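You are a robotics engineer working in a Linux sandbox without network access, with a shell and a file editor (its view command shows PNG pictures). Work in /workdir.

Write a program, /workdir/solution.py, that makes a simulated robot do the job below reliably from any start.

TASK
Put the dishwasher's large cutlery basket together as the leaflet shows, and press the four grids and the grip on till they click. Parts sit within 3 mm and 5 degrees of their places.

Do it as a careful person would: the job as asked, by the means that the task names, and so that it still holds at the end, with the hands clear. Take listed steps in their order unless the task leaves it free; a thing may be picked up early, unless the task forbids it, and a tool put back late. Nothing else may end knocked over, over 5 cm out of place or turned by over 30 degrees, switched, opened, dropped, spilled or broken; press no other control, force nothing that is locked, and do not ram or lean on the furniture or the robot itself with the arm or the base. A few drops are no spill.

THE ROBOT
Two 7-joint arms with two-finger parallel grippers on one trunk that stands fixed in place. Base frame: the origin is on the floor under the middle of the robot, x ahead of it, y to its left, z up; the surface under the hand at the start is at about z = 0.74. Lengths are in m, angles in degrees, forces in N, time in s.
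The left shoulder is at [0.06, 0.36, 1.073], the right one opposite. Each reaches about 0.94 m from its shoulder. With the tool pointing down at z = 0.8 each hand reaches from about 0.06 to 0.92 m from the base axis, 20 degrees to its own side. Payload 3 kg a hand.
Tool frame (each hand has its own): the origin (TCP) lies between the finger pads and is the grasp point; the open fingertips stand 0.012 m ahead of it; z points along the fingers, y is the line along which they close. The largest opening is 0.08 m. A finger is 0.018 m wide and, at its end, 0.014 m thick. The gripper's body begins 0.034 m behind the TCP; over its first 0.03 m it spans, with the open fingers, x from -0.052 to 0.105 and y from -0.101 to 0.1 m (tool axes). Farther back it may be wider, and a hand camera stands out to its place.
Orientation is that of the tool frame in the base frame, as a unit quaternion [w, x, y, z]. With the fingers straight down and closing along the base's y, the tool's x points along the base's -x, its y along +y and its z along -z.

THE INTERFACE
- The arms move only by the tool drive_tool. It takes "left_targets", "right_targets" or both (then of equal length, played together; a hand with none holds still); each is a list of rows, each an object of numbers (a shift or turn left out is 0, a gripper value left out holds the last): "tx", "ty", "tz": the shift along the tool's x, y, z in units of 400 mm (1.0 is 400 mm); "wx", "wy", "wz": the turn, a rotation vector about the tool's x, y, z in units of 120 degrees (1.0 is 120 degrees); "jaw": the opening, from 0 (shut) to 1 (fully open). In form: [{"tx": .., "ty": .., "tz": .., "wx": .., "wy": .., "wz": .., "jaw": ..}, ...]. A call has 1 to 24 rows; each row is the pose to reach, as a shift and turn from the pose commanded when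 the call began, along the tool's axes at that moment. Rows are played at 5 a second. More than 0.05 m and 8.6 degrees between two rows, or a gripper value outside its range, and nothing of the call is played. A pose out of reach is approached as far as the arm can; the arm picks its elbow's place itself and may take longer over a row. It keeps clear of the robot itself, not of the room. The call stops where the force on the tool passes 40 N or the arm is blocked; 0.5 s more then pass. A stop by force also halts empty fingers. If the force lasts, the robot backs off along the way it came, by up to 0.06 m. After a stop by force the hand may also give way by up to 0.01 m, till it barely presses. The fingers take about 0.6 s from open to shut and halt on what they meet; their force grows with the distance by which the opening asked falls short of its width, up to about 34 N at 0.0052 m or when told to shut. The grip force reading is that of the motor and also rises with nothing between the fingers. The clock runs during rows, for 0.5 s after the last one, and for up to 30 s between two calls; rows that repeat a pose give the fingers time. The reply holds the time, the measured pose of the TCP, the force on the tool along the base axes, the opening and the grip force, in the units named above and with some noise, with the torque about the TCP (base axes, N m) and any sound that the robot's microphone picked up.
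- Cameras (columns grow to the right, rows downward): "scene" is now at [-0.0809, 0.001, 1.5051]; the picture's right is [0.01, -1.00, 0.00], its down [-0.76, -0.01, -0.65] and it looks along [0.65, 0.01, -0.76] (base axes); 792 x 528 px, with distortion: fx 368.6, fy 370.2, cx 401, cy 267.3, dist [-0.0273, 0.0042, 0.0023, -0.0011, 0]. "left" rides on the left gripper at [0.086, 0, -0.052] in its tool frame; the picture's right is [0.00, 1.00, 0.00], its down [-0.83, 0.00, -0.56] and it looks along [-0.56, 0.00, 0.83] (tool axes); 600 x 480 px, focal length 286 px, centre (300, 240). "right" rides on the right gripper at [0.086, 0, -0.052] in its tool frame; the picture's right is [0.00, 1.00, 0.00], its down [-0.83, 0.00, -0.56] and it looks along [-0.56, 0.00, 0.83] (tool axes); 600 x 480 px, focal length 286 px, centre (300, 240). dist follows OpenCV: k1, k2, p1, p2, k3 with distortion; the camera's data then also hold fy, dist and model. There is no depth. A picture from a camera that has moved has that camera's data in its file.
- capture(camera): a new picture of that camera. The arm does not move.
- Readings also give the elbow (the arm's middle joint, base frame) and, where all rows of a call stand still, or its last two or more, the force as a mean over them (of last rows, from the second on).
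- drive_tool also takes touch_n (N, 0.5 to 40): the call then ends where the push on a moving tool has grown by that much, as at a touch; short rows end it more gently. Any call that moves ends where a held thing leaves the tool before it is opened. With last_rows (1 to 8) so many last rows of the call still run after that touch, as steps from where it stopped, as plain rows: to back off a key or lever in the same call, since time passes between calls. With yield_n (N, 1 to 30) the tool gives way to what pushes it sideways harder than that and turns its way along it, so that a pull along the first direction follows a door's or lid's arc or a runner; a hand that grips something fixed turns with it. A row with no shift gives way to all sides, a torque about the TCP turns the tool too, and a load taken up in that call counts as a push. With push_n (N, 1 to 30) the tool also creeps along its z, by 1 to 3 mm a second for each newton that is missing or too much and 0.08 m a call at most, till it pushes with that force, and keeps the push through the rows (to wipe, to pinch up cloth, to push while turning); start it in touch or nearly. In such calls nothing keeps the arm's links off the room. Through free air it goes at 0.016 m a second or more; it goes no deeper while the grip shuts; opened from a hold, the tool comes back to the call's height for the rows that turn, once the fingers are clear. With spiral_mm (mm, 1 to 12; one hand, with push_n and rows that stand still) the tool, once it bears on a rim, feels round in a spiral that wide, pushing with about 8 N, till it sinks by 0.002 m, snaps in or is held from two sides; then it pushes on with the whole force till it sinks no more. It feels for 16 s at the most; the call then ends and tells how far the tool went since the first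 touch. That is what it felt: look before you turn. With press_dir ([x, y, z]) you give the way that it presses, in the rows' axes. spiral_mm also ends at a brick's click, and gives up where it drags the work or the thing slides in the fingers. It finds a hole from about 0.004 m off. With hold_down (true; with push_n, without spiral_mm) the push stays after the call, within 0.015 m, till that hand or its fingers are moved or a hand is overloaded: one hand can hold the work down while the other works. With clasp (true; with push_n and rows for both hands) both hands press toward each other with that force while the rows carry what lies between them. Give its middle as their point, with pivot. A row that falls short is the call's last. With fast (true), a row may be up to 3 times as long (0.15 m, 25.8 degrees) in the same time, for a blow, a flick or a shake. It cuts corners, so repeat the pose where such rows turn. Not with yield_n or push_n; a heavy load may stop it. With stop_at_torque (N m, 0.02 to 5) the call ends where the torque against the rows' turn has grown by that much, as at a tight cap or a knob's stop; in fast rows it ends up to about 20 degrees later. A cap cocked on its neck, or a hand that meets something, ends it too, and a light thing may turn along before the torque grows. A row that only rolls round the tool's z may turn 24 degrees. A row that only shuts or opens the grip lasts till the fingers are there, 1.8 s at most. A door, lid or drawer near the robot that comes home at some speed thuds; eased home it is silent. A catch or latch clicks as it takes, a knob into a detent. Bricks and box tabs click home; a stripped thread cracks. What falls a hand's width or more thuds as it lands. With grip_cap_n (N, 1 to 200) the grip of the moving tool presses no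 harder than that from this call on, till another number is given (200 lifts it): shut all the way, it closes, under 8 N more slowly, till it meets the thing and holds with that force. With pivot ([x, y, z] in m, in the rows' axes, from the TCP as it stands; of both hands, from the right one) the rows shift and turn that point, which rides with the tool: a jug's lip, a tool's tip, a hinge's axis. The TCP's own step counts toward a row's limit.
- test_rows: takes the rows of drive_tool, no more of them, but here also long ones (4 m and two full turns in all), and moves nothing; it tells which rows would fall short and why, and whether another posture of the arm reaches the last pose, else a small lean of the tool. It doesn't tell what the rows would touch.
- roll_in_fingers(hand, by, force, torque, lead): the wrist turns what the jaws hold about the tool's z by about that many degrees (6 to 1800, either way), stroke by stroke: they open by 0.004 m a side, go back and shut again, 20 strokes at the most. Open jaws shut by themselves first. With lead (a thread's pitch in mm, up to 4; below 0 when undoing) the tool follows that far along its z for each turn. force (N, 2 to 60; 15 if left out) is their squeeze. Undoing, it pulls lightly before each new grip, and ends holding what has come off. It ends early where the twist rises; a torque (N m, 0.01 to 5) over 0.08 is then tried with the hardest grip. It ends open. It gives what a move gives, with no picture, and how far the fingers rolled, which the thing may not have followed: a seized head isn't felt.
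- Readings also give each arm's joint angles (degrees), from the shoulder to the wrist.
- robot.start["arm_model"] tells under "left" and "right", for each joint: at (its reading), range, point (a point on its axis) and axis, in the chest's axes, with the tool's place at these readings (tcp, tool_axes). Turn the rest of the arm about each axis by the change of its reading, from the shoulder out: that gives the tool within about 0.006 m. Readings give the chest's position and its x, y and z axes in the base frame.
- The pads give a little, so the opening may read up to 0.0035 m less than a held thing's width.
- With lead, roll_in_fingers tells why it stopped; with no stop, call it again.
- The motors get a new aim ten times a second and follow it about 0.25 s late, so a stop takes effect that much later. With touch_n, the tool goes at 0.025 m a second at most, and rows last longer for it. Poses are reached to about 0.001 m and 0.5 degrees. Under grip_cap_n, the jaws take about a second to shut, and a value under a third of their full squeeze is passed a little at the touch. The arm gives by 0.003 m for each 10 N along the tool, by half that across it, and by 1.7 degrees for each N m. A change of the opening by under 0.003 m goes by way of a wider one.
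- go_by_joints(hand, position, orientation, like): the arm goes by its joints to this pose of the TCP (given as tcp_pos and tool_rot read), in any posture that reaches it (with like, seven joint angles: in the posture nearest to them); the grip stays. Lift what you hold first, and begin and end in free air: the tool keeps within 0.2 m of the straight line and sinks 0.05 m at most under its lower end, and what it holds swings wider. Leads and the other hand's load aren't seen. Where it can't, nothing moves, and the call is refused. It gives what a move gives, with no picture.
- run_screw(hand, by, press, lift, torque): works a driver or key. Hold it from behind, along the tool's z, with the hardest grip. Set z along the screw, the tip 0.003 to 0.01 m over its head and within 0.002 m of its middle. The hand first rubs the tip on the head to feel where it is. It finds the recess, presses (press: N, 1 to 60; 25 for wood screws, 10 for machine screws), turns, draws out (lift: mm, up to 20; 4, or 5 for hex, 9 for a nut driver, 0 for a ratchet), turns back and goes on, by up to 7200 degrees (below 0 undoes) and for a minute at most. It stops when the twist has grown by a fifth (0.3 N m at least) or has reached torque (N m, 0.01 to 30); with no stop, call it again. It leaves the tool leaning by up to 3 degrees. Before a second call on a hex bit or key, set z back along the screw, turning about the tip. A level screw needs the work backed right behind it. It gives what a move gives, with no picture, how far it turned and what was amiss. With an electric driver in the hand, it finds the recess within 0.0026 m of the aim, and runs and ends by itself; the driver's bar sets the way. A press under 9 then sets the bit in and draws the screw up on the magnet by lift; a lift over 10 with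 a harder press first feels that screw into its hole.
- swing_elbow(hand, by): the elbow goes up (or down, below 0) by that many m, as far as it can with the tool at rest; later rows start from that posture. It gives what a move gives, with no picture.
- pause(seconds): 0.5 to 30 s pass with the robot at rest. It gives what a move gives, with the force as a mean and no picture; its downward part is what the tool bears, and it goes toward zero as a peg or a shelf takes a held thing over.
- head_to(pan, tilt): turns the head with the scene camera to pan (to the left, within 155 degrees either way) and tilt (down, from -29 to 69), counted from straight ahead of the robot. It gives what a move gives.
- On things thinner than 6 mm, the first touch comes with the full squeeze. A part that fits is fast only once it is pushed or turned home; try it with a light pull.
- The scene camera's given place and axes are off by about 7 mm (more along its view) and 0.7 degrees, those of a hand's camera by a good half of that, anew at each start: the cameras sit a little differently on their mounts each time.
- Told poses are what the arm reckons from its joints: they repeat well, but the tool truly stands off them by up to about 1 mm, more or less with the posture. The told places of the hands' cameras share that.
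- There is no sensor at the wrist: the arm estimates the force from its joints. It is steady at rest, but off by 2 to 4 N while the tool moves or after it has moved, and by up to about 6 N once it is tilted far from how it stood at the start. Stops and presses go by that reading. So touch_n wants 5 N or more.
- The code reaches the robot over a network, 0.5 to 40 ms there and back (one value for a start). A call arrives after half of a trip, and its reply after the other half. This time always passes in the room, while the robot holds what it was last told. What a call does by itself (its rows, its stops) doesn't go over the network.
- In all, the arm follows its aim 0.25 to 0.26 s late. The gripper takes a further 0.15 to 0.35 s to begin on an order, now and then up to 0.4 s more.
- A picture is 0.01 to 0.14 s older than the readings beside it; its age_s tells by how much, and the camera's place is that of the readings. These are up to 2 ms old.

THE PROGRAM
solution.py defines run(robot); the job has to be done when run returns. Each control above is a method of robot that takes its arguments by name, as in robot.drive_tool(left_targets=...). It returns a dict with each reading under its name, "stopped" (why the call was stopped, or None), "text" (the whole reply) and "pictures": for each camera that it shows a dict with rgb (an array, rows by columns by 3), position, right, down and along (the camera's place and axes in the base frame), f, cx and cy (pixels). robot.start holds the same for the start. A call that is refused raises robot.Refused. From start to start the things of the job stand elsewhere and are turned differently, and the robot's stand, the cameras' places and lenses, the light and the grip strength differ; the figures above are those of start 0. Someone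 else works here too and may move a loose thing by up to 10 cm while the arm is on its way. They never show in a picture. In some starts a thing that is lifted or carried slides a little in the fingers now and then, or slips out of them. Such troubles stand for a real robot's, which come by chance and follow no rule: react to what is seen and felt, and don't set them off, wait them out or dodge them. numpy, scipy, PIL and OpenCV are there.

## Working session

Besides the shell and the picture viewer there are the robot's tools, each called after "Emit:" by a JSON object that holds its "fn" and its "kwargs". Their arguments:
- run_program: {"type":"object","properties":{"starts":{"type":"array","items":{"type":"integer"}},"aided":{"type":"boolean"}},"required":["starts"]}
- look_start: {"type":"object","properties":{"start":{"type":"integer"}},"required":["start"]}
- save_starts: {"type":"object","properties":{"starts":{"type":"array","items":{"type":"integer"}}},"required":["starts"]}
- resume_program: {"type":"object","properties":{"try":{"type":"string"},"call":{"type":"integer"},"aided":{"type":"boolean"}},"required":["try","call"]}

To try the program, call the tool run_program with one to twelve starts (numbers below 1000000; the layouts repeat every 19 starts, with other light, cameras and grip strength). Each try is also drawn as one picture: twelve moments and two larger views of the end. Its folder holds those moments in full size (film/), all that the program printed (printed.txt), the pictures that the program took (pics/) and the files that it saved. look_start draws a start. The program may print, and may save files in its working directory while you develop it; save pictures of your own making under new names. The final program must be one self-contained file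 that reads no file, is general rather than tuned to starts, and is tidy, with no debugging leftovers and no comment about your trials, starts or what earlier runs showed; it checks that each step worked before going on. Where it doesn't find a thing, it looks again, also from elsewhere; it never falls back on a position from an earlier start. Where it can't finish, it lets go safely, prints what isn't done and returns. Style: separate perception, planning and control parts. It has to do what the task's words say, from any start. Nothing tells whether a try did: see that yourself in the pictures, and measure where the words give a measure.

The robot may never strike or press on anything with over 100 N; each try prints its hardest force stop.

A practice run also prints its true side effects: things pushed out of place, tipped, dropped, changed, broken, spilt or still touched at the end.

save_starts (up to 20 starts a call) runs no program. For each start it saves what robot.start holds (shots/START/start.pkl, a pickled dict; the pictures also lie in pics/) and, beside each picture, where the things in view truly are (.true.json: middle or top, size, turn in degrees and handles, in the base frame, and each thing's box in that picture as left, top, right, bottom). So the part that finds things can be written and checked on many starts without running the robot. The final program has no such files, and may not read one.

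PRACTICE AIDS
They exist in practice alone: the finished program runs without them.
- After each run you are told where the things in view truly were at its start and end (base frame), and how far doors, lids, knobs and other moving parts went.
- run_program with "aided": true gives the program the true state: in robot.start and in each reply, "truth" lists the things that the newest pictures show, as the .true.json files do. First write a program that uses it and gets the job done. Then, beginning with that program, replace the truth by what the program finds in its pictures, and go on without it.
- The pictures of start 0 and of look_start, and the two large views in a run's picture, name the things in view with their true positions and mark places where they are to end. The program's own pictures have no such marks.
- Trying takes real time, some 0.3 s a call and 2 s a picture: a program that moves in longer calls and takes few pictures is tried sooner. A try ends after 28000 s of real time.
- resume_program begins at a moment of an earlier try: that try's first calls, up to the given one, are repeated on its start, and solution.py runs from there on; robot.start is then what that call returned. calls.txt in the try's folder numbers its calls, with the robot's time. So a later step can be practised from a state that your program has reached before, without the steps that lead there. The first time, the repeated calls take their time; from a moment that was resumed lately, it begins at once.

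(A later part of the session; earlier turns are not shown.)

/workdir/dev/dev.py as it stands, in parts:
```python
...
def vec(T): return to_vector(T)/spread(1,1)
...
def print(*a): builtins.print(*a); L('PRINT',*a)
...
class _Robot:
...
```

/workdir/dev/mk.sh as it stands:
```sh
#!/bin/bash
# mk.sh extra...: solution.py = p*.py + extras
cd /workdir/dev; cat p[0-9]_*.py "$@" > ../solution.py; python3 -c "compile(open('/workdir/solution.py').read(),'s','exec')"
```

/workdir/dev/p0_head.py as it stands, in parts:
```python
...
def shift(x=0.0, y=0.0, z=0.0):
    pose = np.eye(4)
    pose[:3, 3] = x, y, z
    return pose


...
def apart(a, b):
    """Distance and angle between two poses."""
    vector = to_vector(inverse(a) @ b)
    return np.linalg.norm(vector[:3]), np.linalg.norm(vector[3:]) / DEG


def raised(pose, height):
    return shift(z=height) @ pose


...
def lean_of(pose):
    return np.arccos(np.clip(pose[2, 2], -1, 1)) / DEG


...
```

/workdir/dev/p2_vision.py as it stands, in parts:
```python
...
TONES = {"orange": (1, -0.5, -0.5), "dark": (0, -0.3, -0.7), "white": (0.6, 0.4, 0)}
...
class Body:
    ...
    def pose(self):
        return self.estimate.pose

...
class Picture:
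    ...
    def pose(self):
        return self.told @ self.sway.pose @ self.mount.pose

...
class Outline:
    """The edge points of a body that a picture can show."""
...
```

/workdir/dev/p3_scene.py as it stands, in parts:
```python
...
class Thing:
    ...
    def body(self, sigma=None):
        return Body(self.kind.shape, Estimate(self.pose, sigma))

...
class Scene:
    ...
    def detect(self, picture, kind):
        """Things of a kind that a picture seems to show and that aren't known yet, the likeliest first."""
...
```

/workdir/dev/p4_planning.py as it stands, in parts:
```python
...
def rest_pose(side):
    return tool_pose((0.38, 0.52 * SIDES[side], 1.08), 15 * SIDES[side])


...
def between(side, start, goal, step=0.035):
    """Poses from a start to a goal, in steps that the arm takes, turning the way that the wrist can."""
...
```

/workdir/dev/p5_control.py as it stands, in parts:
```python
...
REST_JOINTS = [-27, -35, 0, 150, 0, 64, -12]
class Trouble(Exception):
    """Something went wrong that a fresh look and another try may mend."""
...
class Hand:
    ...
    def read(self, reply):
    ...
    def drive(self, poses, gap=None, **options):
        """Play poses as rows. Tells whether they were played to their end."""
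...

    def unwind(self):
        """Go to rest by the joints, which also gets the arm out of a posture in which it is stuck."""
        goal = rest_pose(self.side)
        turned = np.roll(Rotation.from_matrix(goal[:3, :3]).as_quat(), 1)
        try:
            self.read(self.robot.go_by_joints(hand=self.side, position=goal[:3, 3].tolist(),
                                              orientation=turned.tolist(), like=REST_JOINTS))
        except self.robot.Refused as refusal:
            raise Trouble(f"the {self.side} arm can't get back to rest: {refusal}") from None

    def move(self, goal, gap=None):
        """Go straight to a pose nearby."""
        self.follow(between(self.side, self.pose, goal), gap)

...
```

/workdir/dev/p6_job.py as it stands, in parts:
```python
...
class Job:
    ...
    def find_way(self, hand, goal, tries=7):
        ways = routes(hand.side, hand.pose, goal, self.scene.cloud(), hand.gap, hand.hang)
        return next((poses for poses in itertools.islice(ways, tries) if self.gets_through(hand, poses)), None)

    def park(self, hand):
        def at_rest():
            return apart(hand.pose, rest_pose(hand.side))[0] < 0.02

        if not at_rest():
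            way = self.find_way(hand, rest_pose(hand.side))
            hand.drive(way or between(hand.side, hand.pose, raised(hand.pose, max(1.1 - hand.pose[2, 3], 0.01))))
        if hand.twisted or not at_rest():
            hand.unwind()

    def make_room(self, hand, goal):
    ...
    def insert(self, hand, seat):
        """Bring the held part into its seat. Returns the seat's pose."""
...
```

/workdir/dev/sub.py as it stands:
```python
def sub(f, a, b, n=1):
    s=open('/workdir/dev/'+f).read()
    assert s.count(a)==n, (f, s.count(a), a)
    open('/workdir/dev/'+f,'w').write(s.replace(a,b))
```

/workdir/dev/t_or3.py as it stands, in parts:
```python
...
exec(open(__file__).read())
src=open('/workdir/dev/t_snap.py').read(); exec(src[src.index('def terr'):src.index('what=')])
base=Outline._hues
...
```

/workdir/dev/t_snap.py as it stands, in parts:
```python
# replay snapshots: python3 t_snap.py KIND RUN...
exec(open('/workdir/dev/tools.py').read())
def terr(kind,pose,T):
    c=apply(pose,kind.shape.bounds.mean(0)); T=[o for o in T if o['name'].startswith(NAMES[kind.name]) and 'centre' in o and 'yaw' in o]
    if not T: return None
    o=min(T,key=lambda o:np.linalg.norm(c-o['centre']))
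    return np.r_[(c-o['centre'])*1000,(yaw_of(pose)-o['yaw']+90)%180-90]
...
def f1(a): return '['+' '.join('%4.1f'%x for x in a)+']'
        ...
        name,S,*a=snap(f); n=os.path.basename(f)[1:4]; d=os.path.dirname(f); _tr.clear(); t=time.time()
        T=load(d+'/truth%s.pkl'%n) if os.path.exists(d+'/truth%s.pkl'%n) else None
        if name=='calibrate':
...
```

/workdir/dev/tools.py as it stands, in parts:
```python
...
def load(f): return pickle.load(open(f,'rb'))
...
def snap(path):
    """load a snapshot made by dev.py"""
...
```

```bash
cd /workdir; for s in 94 75; do echo == $s; sed -n '/== step 1/,$p' runs/029_start$s/log.txt | grep -E 'PRINT|confirm|T8|detect|  grip' | cut -c1-140 | head -40; done
```

```text
== 94
  > detect 1.2s grip
        grip [ 548.3 -368.4  741.2] yaw -5.8 lean 17.3 err [-266.   110.3   -3.2] 50.2
        grip [ 717.2 -504.3  741.6] yaw 100.7 lean 7.5 err [-98.4 -28.3  -2.5] -23.3
        grip [ 814.6 -372.   741.2] yaw 115.7 lean 5.0 err [ -1.1 104.4  -2.8] -8.3
        grip [ 817.4 -476.6  741.6] yaw 125.3 lean 2.0 err [ 1.3  0.1 -2.4] 1.3
  > confirm 0.3s True grip [ 548.4 -371.2  741.4] yaw -10.8 lean 17.1 err [-266.   107.5   -3. ] 45.2
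  > confirm 0.8s True grip [ 548.3 -373.   741. ] yaw -7.0 lean 33.2 err [-266.7  108.3   -4.3] 49.0
   79 r t=169 n=9 p=[ 550.  -363.5  772. ] y=-6 l=33 F=[-0. -2.  2.] g=33.6 T8 stopped in row 8 (right hand): the force on the tool changed 
PRINT Trying again: the fingers didn't get hold of the grip.
  > confirm 0.3s True grip [ 553.2 -367.3  738.2] yaw -4.9 lean 49.5 err [-261.8  115.7   -8.6] 51.1
PRINT Trying again: no grasp takes the grip to its place.
  > detect 1.4s grip
        grip [ 693.7 -137.5  740.9] yaw 76.7 lean 9.6 err [-123.4  340.2   -3.2] -47.3
        grip [ 546.8 -369.   741.6] yaw 174.7 lean 6.3 err [-269.2  108.9   -2.4] 50.7
        grip [ 815.7 -369.1  741.4] yaw 110.8 lean 1.5 err [ -0.1 107.8  -2.6] -13.2
  > confirm 0.3s True grip [ 695.8 -136.8  739.3] yaw 73.6 lean 18.4 err [-122.2  341.8   -5.1] -50.4
  > confirm 0.8s False grip [ 695.8 -136.8  739.3] yaw 73.6 lean 18.4 err [-122.2  341.8   -5.1] -50.4
  > detect 0.3s grip
        grip [ 735.  -147.5  743.5] yaw 78.4 lean 2.1 err [-81.3 329.7  -0.5] -45.6
PRINT Trying again: a grip isn't where it was.
  > confirm 0.3s True grip [ 736.  -143.2  741.4] yaw 83.6 lean 14.4 err [-81.7 332.8  -2.9] -40.4
  > confirm 0.9s False grip [ 736.  -143.2  741.4] yaw 83.6 lean 14.4 err [-81.7 332.8  -2.9] -40.4
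  > detect 0.7s grip
        grip [ 691.  -140.3  738.2] yaw 78.1 lean 2.5 err [-124.6  336.6   -5.8] -45.9
PRINT Trying again: a grip isn't where it was.
  > confirm 0.2s True grip [ 697.3 -134.9  735.7] yaw 74.6 lean 11.7 err [-119.9  343.2   -8.5] -49.4
  > confirm 0.6s True grip [ 700.4 -132.9  732.3] yaw 77.9 lean 13.9 err [-117.5  344.6  -12. ] -46.1
   110 r t=215 n=9 p=[ 696.8 -130.6  774.8] y=80 l=19 F=[ 1. -0.  2.] g=33.6 T8 stopped in row 7 (right hand): the force on the tool changed
PRINT Trying again: the fingers didn't get hold of the grip.
  > confirm 0.2s True grip [ 700.5 -133.8  731.4] yaw 74.7 lean 14.9 err [-117.1  344.5  -12.9] -49.3
  > confirm 0.9s False grip [ 700.5 -133.8  731.4] yaw 74.7 lean 14.9 err [-117.1  344.5  -12.9] -49.3
  > detect 0.3s grip
        grip [ 735.  -147.   743.1] yaw 78.2 lean 2.2 err [-81.3 330.1  -0.9] -45.8
PRINT Trying again: a grip isn't where it was.
  > confirm 0.3s True grip [ 721.7 -141.4  740.2] yaw 81.8 lean 14.0 err [-96.1 334.8  -4. ] -42.2
  > confirm 1.0s False grip [ 721.7 -141.4  740.2] yaw 81.8 lean 14.0 err [-96.1 334.8  -4. ] -42.2
  > detect 0.6s grip
PRINT Trying again: a grip isn't where it was.
  > detect 1.3s grip
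        grip [ 816.5 -477.3  741.7] yaw 125.1 lean 1.3 err [ 0.5 -0.5 -2.3] 1.1
== 75
  > detect 1.1s grip
        grip [ 683.3 -510.3  742.1] yaw 91.2 lean 16.9 err [-135.   -33.1   -2.2] -32.8
        grip [ 519.4 -392.5  742.4] yaw 83.3 lean 4.1 err [-296.1   84.4   -1.6] -40.7
        grip [ 818.1 -480.6  741.6] yaw 123.5 lean 0.9 err [ 2.1 -3.5 -2.4] -0.5
        grip [ 694.6 -139.9  741.3] yaw 73.8 lean 13.0 err [-122.8  338.2   -2.9] -50.2
        grip [ 717.  -507.5  741.5] yaw 100.2 lean 7.9 err [-98.8 -31.6  -2.5] -23.8
        grip [ 734.  -149.6  741.9] yaw 74.7 lean 8.9 err [-82.9 328.2  -2.2] -49.3
  > confirm 0.3s True grip [ 683.4 -509.7  740. ] yaw 95.4 lean 16.2 err [-134.6  -33.7   -4.3] -28.6
  > confirm 0.7s True grip [ 681.3 -511.3  737.3] yaw 92.3 lean 16.8 err [-137.   -34.7   -7. ] -31.7
   77 r t=179 n=9 p=[ 677.2 -512.8  774.3] y=-88 l=17 F=[-0.  0.  2.] g=34.3 T8 stopped in row 7 (right hand): the force on the tool changed
PRINT Trying again: the fingers didn't get hold of the grip.
  > confirm 0.3s True grip [ 684.4 -512.2  738. ] yaw 95.6 lean 11.3 err [-132.8  -36.2   -6.1] -28.4
  > confirm 0.5s True grip [ 685.1 -513.9  735.3] yaw 92.8 lean 6.7 err [-131.6  -37.4   -8.8] -31.2
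   87 r t=188 n=9 p=[ 683.6 -494.9  779. ] y=-87 l=7 F=[-1.  0.  0.] g=34.0 T8 stopped in row 6 (right hand): the force on the tool changed 
PRINT Trying again: the fingers didn't get hold of the grip.
  > confirm 0.3s True grip [ 688.  -513.4  735. ] yaw 93.8 lean 12.0 err [-129.6  -36.9   -9.2] -30.2
  > confirm 0.6s True grip [ 681.5 -509.8  744.7] yaw 92.3 lean 9.5 err [-135.8  -32.9    0.6] -31.7
   97 r t=198 n=9 p=[ 679.2 -529.7  776.9] y=-87 l=9 F=[-1. -1.  1.] g=34.3 T8 stopped in row 8 (right hand): the force on the tool changed 
PRINT Trying again: the fingers didn't get hold of the grip.
  > confirm 0.2s True grip [ 682.1 -508.6  744.7] yaw 95.2 lean 10.8 err [-135.   -32.6    0.5] -28.8
  > confirm 0.6s True grip [ 680.5 -513.6  748.1] yaw 92.2 lean 7.3 err [-136.5  -36.7    4.1] -31.8
   107 r t=211 n=9 p=[ 678.2 -513.7  777.6] y=92 l=7 F=[-1. -1. -0.] g=34.2 T8 stopped in row 8 (right hand): the force on the tool changed 
PRINT Trying again: the fingers didn't get hold of the grip.
  > confirm 0.3s True grip [ 680.9 -507.8  745.2] yaw 95.7 lean 9.6 err [-135.   -32.2    1.1] -28.3
  > confirm 0.7s False grip [ 680.9 -507.8  745.2] yaw 95.7 lean 9.6 err [-135.   -32.2    1.1] -28.3
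  > detect 0.7s grip
        grip [ 819.2 -477.5  740.5] yaw 122.3 lean 4.4 err [ 3.6 -0.1 -3.6] -1.7
PRINT Trying again: a grip isn't where it was.
  > confirm 0.3s True grip [ 818.3 -479.5  739.5] yaw 122.9 lean 1.8 err [ 2.3 -2.2 -4.5] -1.1
  > confirm 0.9s False grip [ 818.3 -479.5  739.5] yaw 122.9 lean 1.8 err [49.3  6.8 -4.5] -7.1
  > detect 0.6s grip
        grip [ 768.2 -488.1  740.9] yaw 130.3 lean 3.5 err [-0.4 -1.7 -3.1] 0.3
        grip [ 819.8 -372.1  740. ] yaw 110.3 lean 7.1 err [ 50.  113.4  -4.1] -19.7
        grip [ 692.7 -483.6  741.6] yaw 3.4 lean 3.9 err [-76.6   2.9  -2.4] 53.4
PRINT Trying again: a grip isn't where it was.
  > confirm 0.2s True grip [ 766.7 -488.9  741.3] yaw 129.0 lean 7.9 err [-1.3 -2.3 -2.8] -1.0
  > confirm 0.5s True grip [ 767.8 -486.   744. ] yaw 129.6 lean 3.8 err [-0.6 -0.  -0. ] -0.4
   129 r t=236 n=9 p=[ 768.9 -486.   760.3] y=-50 l=4 F=[-0. -1. -0.] g=34.2 T8 [-8 57 -2  2 50]
        grip [542.7  25.3 891.1] yaw -66.4 lean 1.8 err [-1.2 -0.9 -0.9] -0.4
   142 r t=260 n=4 p=[544.8  22.7 896.7] y=113 l=2 F=[-1.  0.  0.] g=13.3 T8 [  8  29  33 -24  47]
```

```bash
cd /workdir/dev; ls t_*.py | tr '\n' ' '; sed -n '/def terr/,/^what=/p' t_snap.py; ls ../runs/016_* -d | tr '\n' ' '; ls ../runs/0{16,22,23}_*/s*detect_gri*.pkl | wc -l; sed -n 40,80p tools.py
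```

```text
t_bask.py t_bask2.py t_conf.py t_det.py t_drop.py t_false.py t_leaf.py t_or.py t_or2.py t_or3.py t_piv.py t_plan.py t_rank.py t_search.py t_snap.py t_tray.py t_wall.py def terr(kind,pose,T):
    c=apply(pose,kind.shape.bounds.mean(0)); T=[o for o in T if o['name'].startswith(NAMES[kind.name]) and 'centre' in o and 'yaw' in o]
    if not T: return None
    o=min(T,key=lambda o:np.linalg.norm(c-o['centre']))
    return np.r_[(c-o['centre'])*1000,(yaw_of(pose)-o['yaw']+90)%180-90]
_fit=fit; _last=[]
def fit(pictures,bodies,*a):
    o=_fit(pictures,bodies,*a); _last[:]=[b for b in bodies if b.estimate.sigma is not None]; return o
_track=track; _tr=[]
def track(*a,**k):
    b=_track(*a,**k); _tr.append(b); return b
def q(bs): return ' '.join('%.2f/%.2f/%d'%(b.support,b.weakest,b.count) for b in bs)
def f1(a): return '['+' '.join('%4.1f'%x for x in a)+']'
what=sys.argv[1]
../runs/016_start41 ../runs/016_start43 ../runs/016_start44 ../runs/016_start45 ../runs/016_start46 ../runs/016_start47 ../runs/016_start49 ../runs/016_start50 ../runs/016_start51 ../runs/016_start53 ../runs/016_start54 ../runs/016_start55 249
        if a%tick==0: cv2.putText(im,str(a),(x-8,24),0,0.4,(0,255,255),1)
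    for a in range(int(np.ceil(vr[0])),int(vr[1])+1):
        y=int(round((vr[1]-a)*ppm)); cv2.line(im,(0,y),(12 if a%5==0 else 5,y),(0,255,255),1)
        if a%tick==0: cv2.putText(im,str(a),(14,y+4),0,0.4,(0,255,255),1)
    return im
def edges_along(pic,T,a,b,avg,n=9,thr=3,tone='white'):
    """edges met on the segment a..b (mm), averaged over +-avg"""
    a,b,avg=map(lambda q:np.array(q,float),(a,b,avg)); L=np.linalg.norm(b-a); s=np.arange(0,L,0.05)
    P=a+s[None,:,None]*(b-a)/L+np.linspace(-1,1,n)[:,None,None]*avg
    px=pic.project(apply(T,P.reshape(-1,3)*MM))[0].reshape(n,len(s),2)
    from scipy.ndimage import gaussian_filter1d
    from scipy.signal import find_peaks
    pr=sample(pic.layer(tone),px).mean(0)[:,None]; g=gaussian_filter1d(pr,4,axis=0,order=1)*20
    m=np.sqrt((g**2).mean(1)); k=int(np.argmax(abs(b-a)))
    return ' '.join('%.2f%s'%(a[k]+s[i]*(b-a)[k]/L,'+' if g[i].sum()>0 else '-') for i in find_peaks(m,height=thr,prominence=thr/2)[0])

def tune(make,par,steps,pics,bodies,others=(),rounds=2):
    def loss(par):
        S=make(**par); bs=[Body(S,b.pose,b.sigma) for b in bodies]
        outs=fit(pics,bs+list(others),(2,1.5))
        r=np.concatenate([o.left_over[o.weights>0.2] for o in outs])
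        return np.mean(r**2/(r**2+0.3**2)),bs
    best,bs=loss(par); print('start',round(best,4))
    for r in range(rounds):
        for k in steps:
            for sg in (1,-1):
                while True:
                    q=dict(par); q[k]=round(q[k]+sg*steps[k],3); l,b2=loss(q)
                    if l<best-1e-4: best,par,bodies=l,q,b2
                    else: break
        print(round(best,4),par)
    return par
def rundir(i): return '/workdir/runs/%s_start%d/'%('010' if i<12 else '011',i)
def survey_pic(i,n):
    d=load(rundir(i)+n+'.pkl'); p=Picture(d['pic'],Estimate(np.eye(4)),[Body(fingers(.08),Estimate(d['pose']))]); p.truth=d['truth']; return p
def truths(i):
    out={}
    for n in ('r0','l0','l1','r1'):
        for o in load(rundir(i)+n+'.pkl')['truth']:
            if 'yaw' in o: out[o['name'],tuple(o['centre'])]=o
    return list(out.values())
```

```bash
cd /workdir/dev; cat > t_fp.py <<'EOF'
# all orange detections on the survey pictures of all layouts and on logged snapshots: true and false ones, by hue variant
import sys
ver=sys.argv[1]; __file__='/workdir/dev/tools.py'
exec(open(__file__).read())
src=open('/workdir/dev/t_snap.py').read(); exec(src[src.index('NAMES'):src.index('what=')])
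base=Outline._hues
def is_orange(c): return c[...,0]-c[...,1]>0.17*(c.sum(axis=-1)+30)
def shade(self,inner,outer):
    if self.body.shape.tone!='orange': return base(self,inner,outer)
    return np.where((is_orange(inner)&(outer.sum(1)>3*inner.sum(1)))[:,None],TONES['dark'],TONES['orange'])
if ver=='shade': Outline._hues=shade
tot={}
for f in sorted(glob.glob('/workdir/runs/0[12][623]_*/s*_detect_gri*.pkl')):
    d=os.path.dirname(f); n=os.path.basename(f)[1:4]
    try: name,S,pic,kind=snap(f); T=load(d+'/truth%s.pkl'%n)
    except Exception as e: continue
    for a,v in (('dropped',set()),('posts',np.zeros((1,3)))):
        if not hasattr(S,a): setattr(S,a,v)
    for t in S.detect(pic,kind):
        e=terr(kind,t.pose,T); bad=e is None or np.linalg.norm(e[:3])>15
        k=(d[-12:].lstrip('s/')[:3],kind.name,bad); tot[k]=tot.get(k,0)+1
        if bad: print(ver,f[14:],np.round(t.pose[:3,3],3),'lean %.0f'%lean_of(t.pose),None if e is None else f1(e),flush=True)
print(ver,sorted(tot.items()))
EOF
grep -n NAMES t_snap.py | head -2; (python3 t_fp.py shade > /tmp/a.txt 2>&1 &  python3 t_fp.py mixed > /tmp/b.txt 2>&1; wait); cat /tmp/a.txt /tmp/b.txt
```

```text
4:    c=apply(pose,kind.shape.bounds.mean(0)); T=[o for o in T if o['name'].startswith(NAMES[kind.name]) and 'centre' in o and 'yaw' in o]
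Traceback (most recent call last):
  File "/workdir/dev/t_fp.py", line 5, in <module>
    src=open('/workdir/dev/t_snap.py').read(); exec(src[src.index('NAMES'):src.index('what=')])
                                               ~~~~^^^^^^^^^^^^^^^^^^^^^^^^^^^^^^^^^^^^^^^^^^^^
  File "<string>", line 1
    NAMES[kind.name]) and 'centre' in o and 'yaw' in o]
                    ^
SyntaxError: unmatched ')'
Traceback (most recent call last):
  File "/workdir/dev/t_fp.py", line 5, in <module>
    src=open('/workdir/dev/t_snap.py').read(); exec(src[src.index('NAMES'):src.index('what=')])
                                               ~~~~^^^^^^^^^^^^^^^^^^^^^^^^^^^^^^^^^^^^^^^^^^^^
  File "<string>", line 1
    NAMES[kind.name]) and 'centre' in o and 'yaw' in o]
                    ^
SyntaxError: unmatched ')'
```

```bash
cd /workdir/dev; sed -i "s/src.index('NAMES')/src.index('def terr')/" t_fp.py; (python3 t_fp.py shade > /tmp/a.txt 2>&1 &  python3 t_fp.py mixed > /tmp/b.txt 2>&1; wait); cat /tmp/a.txt /tmp/b.txt | cut -c1-200
```

```text
shade 016_start45/s183_detect_grid.pkl [ 0.76 -0.3   0.74] lean 0 [21.7  3.5 -0.8 -0.5]
shade 022_start1/s379_detect_grid.pkl [ 0.76 -0.14  0.83] lean 2 [17.6  2.2 89.6 71.5]
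shade 022_start1/s539_detect_grid.pkl [ 0.75 -0.16  0.74] lean 2 [11.5 -13.8  2.4  0.1]
shade 023_start59/s174_detect_grid.pkl [ 0.83 -0.43  0.74] lean 8 [-10.2 15.0 -4.2 -1.6]
shade [(('013', 'grid', np.False_), 4), (('013', 'grip', np.False_), 1), (('016', 'grid', np.False_), 74), (('016', 'grid', np.True_), 1), (('016', 'grip', np.False_), 11), (('022', 'grid', np.False_)
mixed 016_start45/s183_detect_grid.pkl [ 0.76 -0.3   0.74] lean 0 [21.7  3.5 -0.9 -0.5]
mixed 022_start1/s424_detect_grid.pkl [ 0.75 -0.14  0.83] lean 1 [12.2  0.8 90.0 71.5]
mixed [(('013', 'grid', np.False_), 4), (('013', 'grip', np.False_), 1), (('016', 'grid', np.False_), 71), (('016', 'grid', np.True_), 1), (('016', 'grip', np.False_), 11), (('022', 'grid', np.False_)
```

```bash
cd /workdir/dev; tail -qn1 /tmp/a.txt /tmp/b.txt | sed 's/np\.//g; s/_)/)/g'; ./mk.sh dev.py
```

```text
shade [(('013', 'grid', False), 4), (('013', 'grip', False), 1), (('016', 'grid', False), 74), (('016', 'grid', True), 1), (('016', 'grip', False), 11), (('022', 'grid', False), 29), (('022', 'grid', True), 2), (('022', 'grip', False), 2), (('023', 'grid', False), 51), (('023', 'grid', True), 1), (('023', 'grip', False), 13)]
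mixed [(('013', 'grid', False), 4), (('013', 'grip', False), 1), (('016', 'grid', False), 71), (('016', 'grid', True), 1), (('016', 'grip', False), 11), (('022', 'grid', False), 30), (('022', 'grid', True), 1), (('022', 'grip', False), 2), (('023', 'grid', False), 53), (('023', 'grip', False), 12)]
```

Emit:
{"fn": "run_program", "kwargs": {"starts": [94,75,118,80], "aided": true}}

```text
start 94: the program ran to its end; ended at 561 s after 317 calls; force stops 0; side effects: none; picture: runs/030_start94/film.png
truly, at the start (base frame, m): large cutlery basket middle [0.545, 0.024, 0.786], turned 113.0 degrees; handle wall middle [0.546, 0.375, 0.808], turned -101.0 degrees; small divider middle [0.65, 0.411, 0.788], turned -101.0 degrees; small divider middle [0.629, 0.303, 0.788], turned -101.0 degrees; small divider middle [0.743, 0.393, 0.788], turned -101.0 degrees; small divider middle [0.722, 0.285, 0.788], turned -101.0 degrees; spoon grid middle [0.714, -0.141, 0.752], turned 78.0 degrees; spoon grid middle [0.545, -0.388, 0.758], turned 173.0 degrees; spoon grid middle [0.701, -0.506, 0.756], turned -87.0 degrees; spoon grid middle [0.797, -0.378, 0.756], turned -70.0 degrees; handle grip middle [0.816, -0.477, 0.752], turned -56.0 degrees; parts tray middle [0.684, -0.424, 0.746], turned -92.0 degrees; parts tray middle [0.649, 0.355, 0.754], turned -101.0 degrees
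truly, at the end (base frame, m): large cutlery basket middle [0.545, 0.022, 0.786], turned 114.0 degrees; handle wall middle [0.545, 0.023, 0.808], turned 114.0 degrees; small divider middle [0.589, 0.002, 0.788], turned -156.0 degrees; small divider middle [0.531, -0.024, 0.788], turned 24.0 degrees; small divider middle [0.501, 0.043, 0.788], turned -156.0 degrees; small divider middle [0.559, 0.069, 0.788], turned 24.0 degrees; spoon grid middle [0.486, 0.077, 0.838], turned 114.0 degrees; spoon grid middle [0.604, -0.032, 0.838], turned -67.0 degrees; spoon grid middle [0.544, 0.103, 0.838], turned 113.0 degrees; spoon grid middle [0.546, -0.058, 0.838], turned 114.0 degrees; handle grip middle [0.545, 0.023, 0.87], turned 114.0 degrees
Trying again: the fingers didn't get hold of the grip.
The basket is put together.
calls 317 pics 70 sim 561 real 1111 cpu 186 blocked 0

start 75: the program ran to its end; ended at 552 s after 311 calls; force stops 0; side effects: none; picture: runs/030_start75/film.png
truly, at the start (base frame, m): large cutlery basket middle [0.545, 0.024, 0.786], turned 113.0 degrees; handle wall middle [0.546, 0.375, 0.808], turned -101.0 degrees; small divider middle [0.65, 0.411, 0.788], turned -101.0 degrees; small divider middle [0.629, 0.303, 0.788], turned -101.0 degrees; small divider middle [0.743, 0.392, 0.788], turned -101.0 degrees; small divider middle [0.722, 0.284, 0.788], turned -101.0 degrees; spoon grid middle [0.714, -0.141, 0.752], turned 78.0 degrees; spoon grid middle [0.545, -0.389, 0.758], turned 173.0 degrees; spoon grid middle [0.701, -0.506, 0.756], turned -87.0 degrees; spoon grid middle [0.797, -0.379, 0.756], turned -70.0 degrees; handle grip middle [0.816, -0.477, 0.752], turned -56.0 degrees; parts tray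 middle [0.684, -0.425, 0.746], turned -92.0 degrees; parts tray middle [0.65, 0.355, 0.754], turned -101.0 degrees
truly, at the end (base frame, m): large cutlery basket middle [0.545, 0.025, 0.786], turned 114.0 degrees; handle wall middle [0.545, 0.025, 0.808], turned 114.0 degrees; small divider middle [0.589, 0.004, 0.788], turned -156.0 degrees; small divider middle [0.559, 0.071, 0.788], turned 24.0 degrees; small divider middle [0.501, 0.046, 0.788], turned -156.0 degrees; small divider middle [0.532, -0.022, 0.788], turned 24.0 degrees; spoon grid middle [0.486, 0.079, 0.838], turned 114.0 degrees; spoon grid middle [0.604, -0.03, 0.838], turned -66.0 degrees; spoon grid middle [0.544, 0.105, 0.838], turned 114.0 degrees; spoon grid middle [0.547, -0.056, 0.838], turned 114.0 degrees; handle grip middle [0.545, 0.025, 0.87], turned 114.0 degrees
Trying again: the fingers didn't get hold of the grip.
The basket is put together.
calls 311 pics 69 sim 552 real 1094 cpu 187 blocked 0

start 118: the program ran to its end; ended at 628 s after 318 calls; force stops 0; side effects: none; picture: runs/030_start118/film.png
truly, at the start (base frame, m): large cutlery basket middle [0.679, -0.015, 0.786], turned -85.0 degrees; handle wall middle [0.528, 0.304, 0.808], turned -88.0 degrees; small divider middle [0.621, 0.363, 0.788], turned -88.0 degrees; small divider middle [0.626, 0.253, 0.788], turned -88.0 degrees; small divider middle [0.716, 0.367, 0.788], turned -88.0 degrees; small divider middle [0.72, 0.257, 0.788], turned -88.0 degrees; spoon grid middle [0.674, -0.244, 0.757], turned 67.0 degrees; spoon grid middle [0.476, 0.057, 0.752], turned -36.0 degrees; spoon grid middle [0.492, -0.315, 0.756], turned 96.0 degrees; spoon grid middle [0.653,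 -0.465, 0.758], turned 141.0 degrees; handle grip middle [0.522, -0.097, 0.748], turned -7.0 degrees; parts tray middle [0.675, -0.333, 0.746], turned -92.0 degrees; parts tray middle [0.633, 0.309, 0.754], turned -88.0 degrees
truly, at the end (base frame, m): large cutlery basket middle [0.68, -0.016, 0.786], turned -85.0 degrees; handle wall middle [0.68, -0.016, 0.808], turned -85.0 degrees; small divider middle [0.709, 0.023, 0.788], turned 5.0 degrees; small divider middle [0.715, -0.05, 0.788], turned 5.0 degrees; small divider middle [0.645, 0.018, 0.788], turned 4.0 degrees; small divider middle [0.652, -0.056, 0.788], turned 5.0 degrees; spoon grid middle [0.655, -0.092, 0.838], turned 94.0 degrees; spoon grid middle [0.643, 0.055, 0.838], turned -85.0 degrees; spoon grid middle [0.706, 0.06, 0.838], turned 94.0 degrees; spoon grid middle [0.718, -0.087, 0.838], turned -86.0 degrees; handle grip middle [0.68, -0.016, 0.87], turned -86.0 degrees; dish soap bar middle [0.605, -0.7, 0.748], turned -87.0 degrees
truly, parts that move: teal mailer left inner wall turns from 90 (shut) to 0 (open) degrees: 0 at the start, 0 to 0 on the way, 0 at the end
Trying again: a divider isn't where it was.
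Trying again: the left arm can't get back to rest: it found no way there; nothing moved.
The basket is put together.
calls 318 pics 71 sim 628 real 1274 cpu 258 blocked 0

start 80: the program ran to its end; ended at 586 s after 312 calls; force stops 0; side effects: none; picture: runs/030_start80/film.png
truly, at the start (base frame, m): large cutlery basket middle [0.679, -0.015, 0.786], turned -85.0 degrees; handle wall middle [0.528, 0.304, 0.808], turned -88.0 degrees; small divider middle [0.621, 0.363, 0.788], turned -88.0 degrees; small divider middle [0.626, 0.253, 0.788], turned -88.0 degrees; small divider middle [0.716, 0.367, 0.788], turned -88.0 degrees; small divider middle [0.72, 0.257, 0.788], turned -88.0 degrees; spoon grid middle [0.674, -0.244, 0.757], turned 67.0 degrees; spoon grid middle [0.476, 0.057, 0.752], turned -36.0 degrees; spoon grid middle [0.492, -0.315, 0.756], turned 96.0 degrees; spoon grid middle [0.653, -0.465, 0.758], turned 141.0 degrees; handle grip middle [0.522, -0.097, 0.748], turned -7.0 degrees; parts tray middle [0.633, 0.309, 0.754], turned -88.0 degrees; parts tray middle [0.675, -0.333, 0.746], turned -92.0 degrees; cutlery basket leaflet middle [0.92, 0.025, 0.873], turned -90.0 degrees
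truly, at the end (base frame, m): large cutlery basket middle [0.679, -0.015, 0.786], turned -85.0 degrees; handle wall middle [0.679, -0.016, 0.808], turned -85.0 degrees; small divider middle [0.707, 0.025, 0.788], turned 5.0 degrees; small divider middle [0.714, -0.049, 0.788], turned 5.0 degrees; small divider middle [0.644, 0.019, 0.788], turned 5.0 degrees; small divider middle [0.651, -0.055, 0.788], turned 5.0 degrees; spoon grid middle [0.654, -0.091, 0.838], turned 95.0 degrees; spoon grid middle [0.641, 0.056, 0.838], turned -85.0 degrees; spoon grid middle [0.704, 0.061, 0.838], turned 95.0 degrees; spoon grid middle [0.717, -0.086, 0.838], turned -85.0 degrees; handle grip middle [0.679, -0.016, 0.87], turned -85.0 degrees; dish soap bar middle [0.605, -0.7, 0.748], turned -87.0 degrees
truly, parts that move: teal mailer left inner wall turns from 90 (shut) to 0 (open) degrees: 0 at the start, 0 to 0 on the way, 0 at the end
The basket is put together.
calls 312 pics 71 sim 586 real 1207 cpu 227 blocked 0
```

```bash
cd /workdir; grep -n -B32 -A22 "can't get back" runs/030_start118/log.txt | cut -c1-215
```

```text
246-  > enter divider True [ -0.6   -0.16 -17.42   0.23   0.09   0.22]
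247-   175 l t=363 n=1 p=[645.5  18.  842.6] y=4 l=2 F=[-0. -1.  1.] g=18.8  [ 73  54 -52  50  54]
248-   176 l t=364 n=3 p=[645.3  18.2 903.1] y=4 l=2 F=[-2. -1.  0.] g=18.8  [ 76  50 -56  46  59]
249-   177 pic right
250-   178 pic left
251-      track basket [-1.36  1.92 -0.6   0.31  0.29 -0.26] 0.72/0.72/340
252-      track basket [ 1.52 -1.66 -0.55 -0.01 -0.14  0.32] 0.68/0.68/526
253-  > offset_from_seat 4.1s [ 0.24 -0.44  1.05 -0.66 -0.15 -0.17]
254-== step 5 grid call 178 real 729 cpu 173
255-   180 r t=371 n=10 p=[ 434.1 -379.8 1063.9] y=0 l=10 F=[ 1. -1.  1.] g=80.0  [-18 -37  15  13  50]
256-   181 pic right
257-  > detect 1.0s grid
258-        grid [ 493.5 -314.4  741.6] yaw 96.4 lean 6.6 err [ 0.1  0.6 -2. ] 0.4
259-        grid [ 672.3 -243.4  744.5] yaw 67.0 lean 1.8 err [-1.7  0.2 -0.1] 0.0
260-        grid [ 654.2 -462.9  741.5] yaw 140.3 lean 10.2 err [ 0.7 -0.1 -4.2] -0.7
261-   183 r t=374 n=8 p=[ 588.  -223.4 1064.2] y=-20 l=10 F=[ 0. -1.  1.] g=80.0  [-24  -5  40  -3  50]
262-   184 pic right
263-  > detect 0.4s grid
264-   186 r t=378 n=13 p=[ 654.2 -419.8  921.5] y=-90 l=5 F=[ 1. -1.  0.] g=80.0  [-32  22  27  -7  45]
265-   187 pic right
266-      track grid [ 1.92 -0.74  2.56  0.35 -1.78  0.17] 0.93/0.93/321
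267-  > confirm 0.4s True grid [ 653.1 -461.6  744.3] yaw 140.7 lean 10.9 err [ 0.   1.1 -1.4] -0.3
268-   189 r t=381 n=9 p=[ 653.1 -467.2  830.1] y=-40 l=11 F=[ 0. -0.  0.] g=80.0  [-45  36  34 -14  38]
269-   190 pic right
270-      track grid [-0.07  0.24 -0.37  0.19  0.04  0.08] 0.88/0.84/626
271-  > confirm 0.8s True grid [ 653.  -461.7  743.9] yaw 140.8 lean 10.7 err [-0.1  0.9 -1.8] -0.2
272-   192 r t=383 n=2 p=[ 652.9 -466.7  814.4] y=-40 l=11 F=[-0. -1. -0.] g=24.8  [-44  38  32 -15  38]
273-   193 r t=386 n=9 p=[ 652.5 -465.9  769.1] y=-39 l=11 F=[ 1. -1.  1.] g=24.8 T8 [-41  43  29 -17  33]
274-   194 r t=387 n=1 p=[ 652.5 -466.   769.1] y=-39 l=10 F=[ 1. -1.  2.] g=4.4  [-41  43  29 -17  33]
275-   195 r t=388 n=3 p=[ 652.7 -466.9  809.6] y=-39 l=11 F=[-0. -0.  1.] g=4.4  [-44  39  33 -16  37]
276-   197 l t=392 n=18 p=[ 378.5  519.1 1080.5] y=15 l=0 F=[-3. -0.  1.] g=18.8  [ 115   43 -146   24   69]
277-   198 REFUSED go_by_joints it found no way there; nothing moved
278:PRINT Trying again: the left arm can't get back to rest: it found no way there; nothing moved.
279-== step 5 grid call 198 real 777 cpu 176
280-   200 r t=398 n=24 p=[718.3 -87.2 924.7] y=95 l=0 F=[ 1. -1.  1.] g=4.4  [-16  52  53 -43  66]
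281-   201 r t=399 n=2 p=[716.2 -87.1 918. ] y=95 l=0 F=[0. 0. 2.] g=4.4  [-16  52  53 -43  66]
282-   203 l t=403 n=16 p=[ 560.9   44.4 1000.6] y=-40 l=30 F=[-5. -0.  3.] g=80.0  [105  15 -70  53  19]
283-   204 pic left
284-   205 pic right
285-      track basket [-0.7  -0.96 -0.57 -0.33  0.22 -0.34] 0.64/0.64/404
286-      track basket [-1.42 -4.66  0.33 -0.16 -0.15 -0.27] 0.64/0.64/419
287-      track basket [19.25 -8.13  1.03 -0.41  0.09  0.04] 0.21/0.21/153
288-      track basket [13.66 -7.54 -0.78 -0.11 -0.21 -0.35] 0.39/0.39/244
289-      track basket [-0.04 -9.34 -0.37 -0.22  0.17 -5.75] 0.36/0.36/190
290-      track basket [-0.23  2.36 -0.61  0.01  0.25  0.21] 0.80/0.80/335
291-      track grid [ 0.03 -0.91  0.42  0.12 -0.22 -0.09] 0.78/0.76/234
292-  > gauge 19.7s True 0.69/0.64/722 0.77/0.77/231 sway [-0.63 -0.16 -0.89  0.06 -0.06 -0.27]
293-        basket [678.4 -16.6 740. ] yaw 94.5 lean 0.0 err [-0.6 -0.6  0. ] -0.5
294-        grid [715.3 -86.5 892.9] yaw -85.3 lean 0.4 err [-0.6 -0.5 -1.6] -0.3
295-   207 r t=425 n=12 p=[716.7 -87.4 864.6] y=95 l=0 F=[ 0. -1.  1.] g=4.4 T8 [-15  56  50 -47  62]
296-  > enter correction [-0.51 -0.55  0.    0.04  0.06 -0.14]
297-   208 r t=428 n=11 p=[716.2 -88.3 848.6] y=94 l=0 F=[ 2. -1.  1.] g=4.4 T8 heard: snap stopped in row 11 (right hand): the force on the tool changed by as much as was asked; the commanded pose now lies on the r
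298-  > enter grid True [0.35 0.03 0.3  0.04 0.06 0.35]
299-   209 r t=429 n=1 p=[716.2 -88.4 848.5] y=94 l=0 F=[ 2. -1.  1.] g=20.4  [-14  57  49 -47  60]
300-   210 r t=430 n=3 p=[716.4 -88.7 908.8] y=94 l=0 F=[0. 0. 0.] g=20.4  [-15  52  52 -44  64]
```

```bash
cd /workdir/dev; sed -n 192,200p ../runs/030_start118/calls.txt; grep -c go_by_joints ../runs/030_start118/log.txt; grep -h "go_by_joints" ../runs/0[23]*/log.txt | awk '{print $2}' | sort | uniq -c; cat > /tmp/ed.py <<'EOF'
import sys; sys.path.insert(0,'/workdir/dev')
from sub import sub
s=open('p5_control.py').read()
a=s.index('    def unwind(self)'); b=s.index('    def move(self')
s=s[:a]+'''    def unwind(self, goal):
        """Go to a pose by the joints, which gets the arm out of an awkward posture. Tells whether it went."""
        turned = np.roll(Rotation.from_matrix(goal[:3, :3]).as_quat(), 1)
        try:
            self.read(self.robot.go_by_joints(hand=self.side, position=goal[:3, 3].tolist(),
                                              orientation=turned.tolist(), like=REST_JOINTS))
        except self.robot.Refused:
            return False
        return True

'''+s[b:]
open('p5_control.py','w').write(s)
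sub('p6_job.py','''        def at_rest():
            return apart(hand.pose, rest_pose(hand.side))[0] < 0.02

        if not at_rest():
            way = self.find_way(hand, rest_pose(hand.side))
            hand.drive(way or between(hand.side, hand.pose, raised(hand.pose, max(1.1 - hand.pose[2, 3], 0.01))))
        if hand.twisted or not at_rest():
            hand.unwind()
''','''        rest = rest_pose(hand.side)
        if apart(hand.pose, rest)[0] > 0.02:
            way = self.find_way(hand, rest)
            hand.drive(way or between(hand.side, hand.pose, raised(hand.pose, max(1.1 - hand.pose[2, 3], 0.01))))
        if apart(hand.pose, rest)[0] > 0.02 and not hand.unwind(rest):
            raise Trouble(f"the {hand.side} arm can't get back to rest")
        if hand.twisted and not hand.unwind(rest):
            ahead = rest @ shift(x=-0.2)        # with the upper arm upright, the shoulder can turn round on the spot
            hand.move(ahead)
            hand.unwind(ahead)
            hand.move(rest)
''')
EOF
python3 /tmp/ed.py; cat > e14.py <<'EOF'

def run(robot):
    job = Job(_Robot(robot)); h = job.hands['left']
    print(robot.start['left_joint angles'])
    job.park(h)
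    print(h.twisted, vec(h.pose))
EOF
./mk.sh dev.py e14.py
```

```text
192 383.3 s drive_tool
193 385.6 s drive_tool
194 386.7 s drive_tool
195 387.9 s drive_tool
196 388.0 s test_rows
197 392.3 s drive_tool
198 392.4 s test_rows
199 397.7 s drive_tool
200 398.6 s drive_tool
3
      1 REFUSED
     38 go_by_joints
```

Emit:
{"fn": "resume_program", "kwargs": {"try": "030_start118", "call": 197}}

```text
start 118: the program ran to its end; ended at 401 s after 4 calls; force stops 0; side effects: cutlery grid4 is still touched; picture: runs/031_start118/film.png
truly, at the start (base frame, m): large cutlery basket middle [0.679, -0.015, 0.786], turned -85.0 degrees; handle wall middle [0.528, 0.304, 0.808], turned -88.0 degrees; small divider middle [0.621, 0.363, 0.788], turned -88.0 degrees; small divider middle [0.626, 0.253, 0.788], turned -88.0 degrees; small divider middle [0.716, 0.367, 0.788], turned -88.0 degrees; small divider middle [0.72, 0.257, 0.788], turned -88.0 degrees; spoon grid middle [0.674, -0.244, 0.757], turned 67.0 degrees; spoon grid middle [0.476, 0.057, 0.752], turned -36.0 degrees; spoon grid middle [0.492, -0.315, 0.756], turned 96.0 degrees; spoon grid middle [0.653, -0.465, 0.758], turned 141.0 degrees; handle grip middle [0.522, -0.097, 0.748], turned -7.0 degrees; parts tray middle [0.675, -0.333, 0.746], turned -92.0 degrees; parts tray middle [0.633, 0.309, 0.754], turned -88.0 degrees
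truly, at the end (base frame, m): large cutlery basket middle [0.679, -0.016, 0.786], turned -85.0 degrees; handle wall middle [0.679, -0.016, 0.808], turned -85.0 degrees; small divider middle [0.707, 0.024, 0.788], turned 5.0 degrees; small divider middle [0.713, -0.05, 0.788], turned 5.0 degrees; small divider middle [0.645, 0.018, 0.788], turned 4.0 degrees; small divider middle [0.651, -0.056, 0.788], turned 5.0 degrees; spoon grid middle [0.674, -0.244, 0.757], turned 67.0 degrees; spoon grid middle [0.476, 0.057, 0.752], turned -36.0 degrees; spoon grid middle [0.492, -0.315, 0.756], turned 97.0 degrees; spoon grid middle [0.654, -0.464, 0.798], turned 141.0 degrees; handle grip middle [0.522, -0.097, 0.748], turned -7.0 degrees; parts tray middle [0.675, -0.333, 0.746], turned -92.0 degrees; dish soap bar middle [0.605, -0.7, 0.748], turned -87.0 degrees; descaler box middle [0.635, -0.83, 0.748], turned -87.0 degrees; teal mailer left inner wall middle [0.481, -0.861, 0.741], turned to 0.0 degrees (shut 90.0, open 0.0)
truly, parts that move: teal mailer left inner wall turns from 90 (shut) to 0 (open) degrees: 0 at the start, 0 to 0 on the way, 0 at the end
[114.9, 42.6, -145.8, 149.6, 23.8, 69.3, -32.3]
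False [ 380.2   520.1  1080.3    23.41 -178.47   -0.18]
```

```bash
cd /workdir; cat runs/031_start118/log.txt | cut -c1-200
```

```text
PRINT [114.9, 42.6, -145.8, 149.6, 23.8, 69.3, -32.3]
   1 REFUSED go_by_joints it found no way there; nothing moved
   2 l t=394 n=7 p=[ 573.3  571.6 1080. ] y=15 l=0 F=[ 1. -2.  1.] g=18.8  [  99   -2 -121   -2   63]
   3 go_by_joints t=399 n=0 p=[ 572.9  571.8 1080. ] y=15 l=0 F=[-2. -2.  1.] g=18.8  [ -3   1 -20   0  63]
   4 l t=401 n=7 p=[ 380.2  520.1 1080.3] y=15 l=0 F=[-2. -2.  0.] g=18.8  [ -8 -36 -17 -11  65]
PRINT False [ 380.2   520.1  1080.3    23.41 -178.47   -0.18]
```

```bash
cd /workdir/dev; ./mk.sh; cd ..; awk 'length>120{print FILENAME": "FNR}' solution.py; python3 -m pyflakes solution.py 2>&1 | head; grep -nE "open\(|pickle|truth|import (os|sys|time)" solution.py; wc -l solution.py; diff dev/solution_026.py solution.py; cp solution.py dev/solution_032.py
```

```text
python3.13: No module named pyflakes
1820 solution.py
357,360d356
< def is_orange(colours):
<     return colours[..., 0] - colours[..., 1] > 0.17 * (colours.sum(axis=-1) + 30)
< 
< 
444a441,445
>     def _patch_sums(self, values):
>         sums = np.zeros((len(values), *values.shape[1:]))
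>         np.add.at(sums, self.patches, values)
>         return sums[self.patches]
> 
448c449
<         An orange part stands out by its colour, but in deep shade by its darkness.
---
>         An orange part is told by its colour, except where deep shade or glare has taken that away.
449a451,452
>         steps = self._patch_sums(contrasts(self.picture, None, self.pixels[None], self.normals, 1.0)[0])
>         hues = 0.7 * steps / (np.linalg.norm(steps, axis=1, keepdims=True) + 0.1)
451,455c454,455
<             shaded = is_orange(inner) & (outer.sum(axis=1) > 3 * inner.sum(axis=1))
<             return np.where(shaded[:, None], TONES["dark"], TONES["orange"])
<         sums = np.zeros((len(self.index), 3))
<         np.add.at(sums, self.patches, contrasts(self.picture, None, self.pixels[None], self.normals, 1.0)[0])
<         return (0.7 * sums / (np.linalg.norm(sums, axis=1, keepdims=True) + 0.1))[self.patches]
---
>             hues[self._patch_sums((inner - outer) @ TONES["orange"] - 20) > 0] = TONES["orange"]
>         return hues
665c665,667
<     mask = cv2.morphologyEx(is_orange(picture.layer(None, 0.8)).astype(np.uint8), cv2.MORPH_CLOSE, np.ones((5, 5)))
---
>     colours = picture.layer(None, 0.8)
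>     orange = colours[..., 0] - colours[..., 1] > 0.17 * (colours.sum(axis=-1) + 30)
>     mask = cv2.morphologyEx(orange.astype(np.uint8), cv2.MORPH_CLOSE, np.ones((5, 5)))
910a913,916
>         def tracked(swing):
>             start = tool @ turn("y", swing) @ inverse(tool) @ part.pose
>             return track(pictures, part.kind, start, in_fingers(tool, start), self.screens(), tool @ turn("x", 90))
> 
914,915c920,922
<         sigma = in_fingers(tool, part.pose)
<         held = track(pictures, part.kind, part.pose, sigma, self.screens(), tool @ turn("x", 90))
---
>         held = tracked(0)
>         if held.support < 0.6 and not part.kind.clicks:     # a plate may have swung far round between the pads
>             held = max(held, tracked(35), tracked(-35), key=lambda body: body.merit)
1120a1128,1131
>     def resembles(self, other):
>         """Do the fingers come down in much the same places?"""
>         return self.width == other.width and apart(self.hold, other.hold)[0] < 0.01
> 
1183c1194,1195
<         total = grasp.cost + 20 * part.tried.count((side, grasp))
---
>         total = grasp.cost + 15 * part.tried.count((side, grasp))
>         total += 20 * sum(grasp.resembles(failed) for _, failed in part.tried)
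1349,1351c1361,1362
<     def unwind(self):
<         """Go to rest by the joints, which also gets the arm out of a posture in which it is stuck."""
<         goal = rest_pose(self.side)
---
>     def unwind(self, goal):
>         """Go to a pose by the joints, which gets the arm out of an awkward posture. Tells whether it went."""
1356,1357c1367,1369
<         except self.robot.Refused as refusal:
<             raise Trouble(f"the {self.side} arm can't get back to rest: {refusal}") from None
---
>         except self.robot.Refused:
>             return False
>         return True
1461,1465c1473,1475
<         def at_rest():
<             return apart(hand.pose, rest_pose(hand.side))[0] < 0.02
< 
<         if not at_rest():
<             way = self.find_way(hand, rest_pose(hand.side))
---
>         rest = rest_pose(hand.side)
>         if apart(hand.pose, rest)[0] > 0.02:
>             way = self.find_way(hand, rest)
1467,1468c1477,1483
<         if hand.twisted or not at_rest():
<             hand.unwind()
---
>         if apart(hand.pose, rest)[0] > 0.02 and not hand.unwind(rest):
>             raise Trouble(f"the {hand.side} arm can't get back to rest")
>         if hand.twisted and not hand.unwind(rest):
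>             ahead = rest @ shift(x=-0.2)        # with the upper arm upright, the shoulder can turn round on the spot
>             hand.move(ahead)
>             hand.unwind(ahead)
>             hand.move(rest)
1759c1774,1775
<             if self.enter(hand, tool, above, release):
---
>             if (hand.lower(tool, hand.height_over(tool), above, 0.005) < above + 0.003
>                     and (kind is not WALL or self.start_wall(hand, tool, goal)) and self.enter(hand, tool, release)):
1763a1780,1792
>     def start_wall(self, hand, tool, goal):
>         """Set the wall just into its grooves. Tells whether both ends went in.
> 
>         That has to be seen: an end that catches on the rim swings the wall in the fingers before the hand feels it.
>         """
>         barely = WALL.depth - 0.01
>         if hand.lower(tool, hand.height_over(tool), barely, 0.004) > barely + 0.002:
>             return False
>         part = hand.part
>         if self.scene.gauge(self.watch(hand, goal, WALL), part, hand.pose) is not None:
>             hand.hold = inverse(part.pose) @ hand.pose
>         return lean_of(part.pose) < 1.5
> 
1765c1794
<     def enter(hand, tool, above, release):
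---
>     def enter(hand, tool, release):
1768,1770c1797
<         if hand.lower(tool, hand.height_over(tool), above, 0.005) > above + 0.003:
<             return False
<         height = hand.lower(tool, above, release or -0.004, 0.002 if kind.clicks else 0.005)
---
>         height = hand.lower(tool, hand.height_over(tool), release or -0.004, 0.002 if kind.clicks else 0.005)
```

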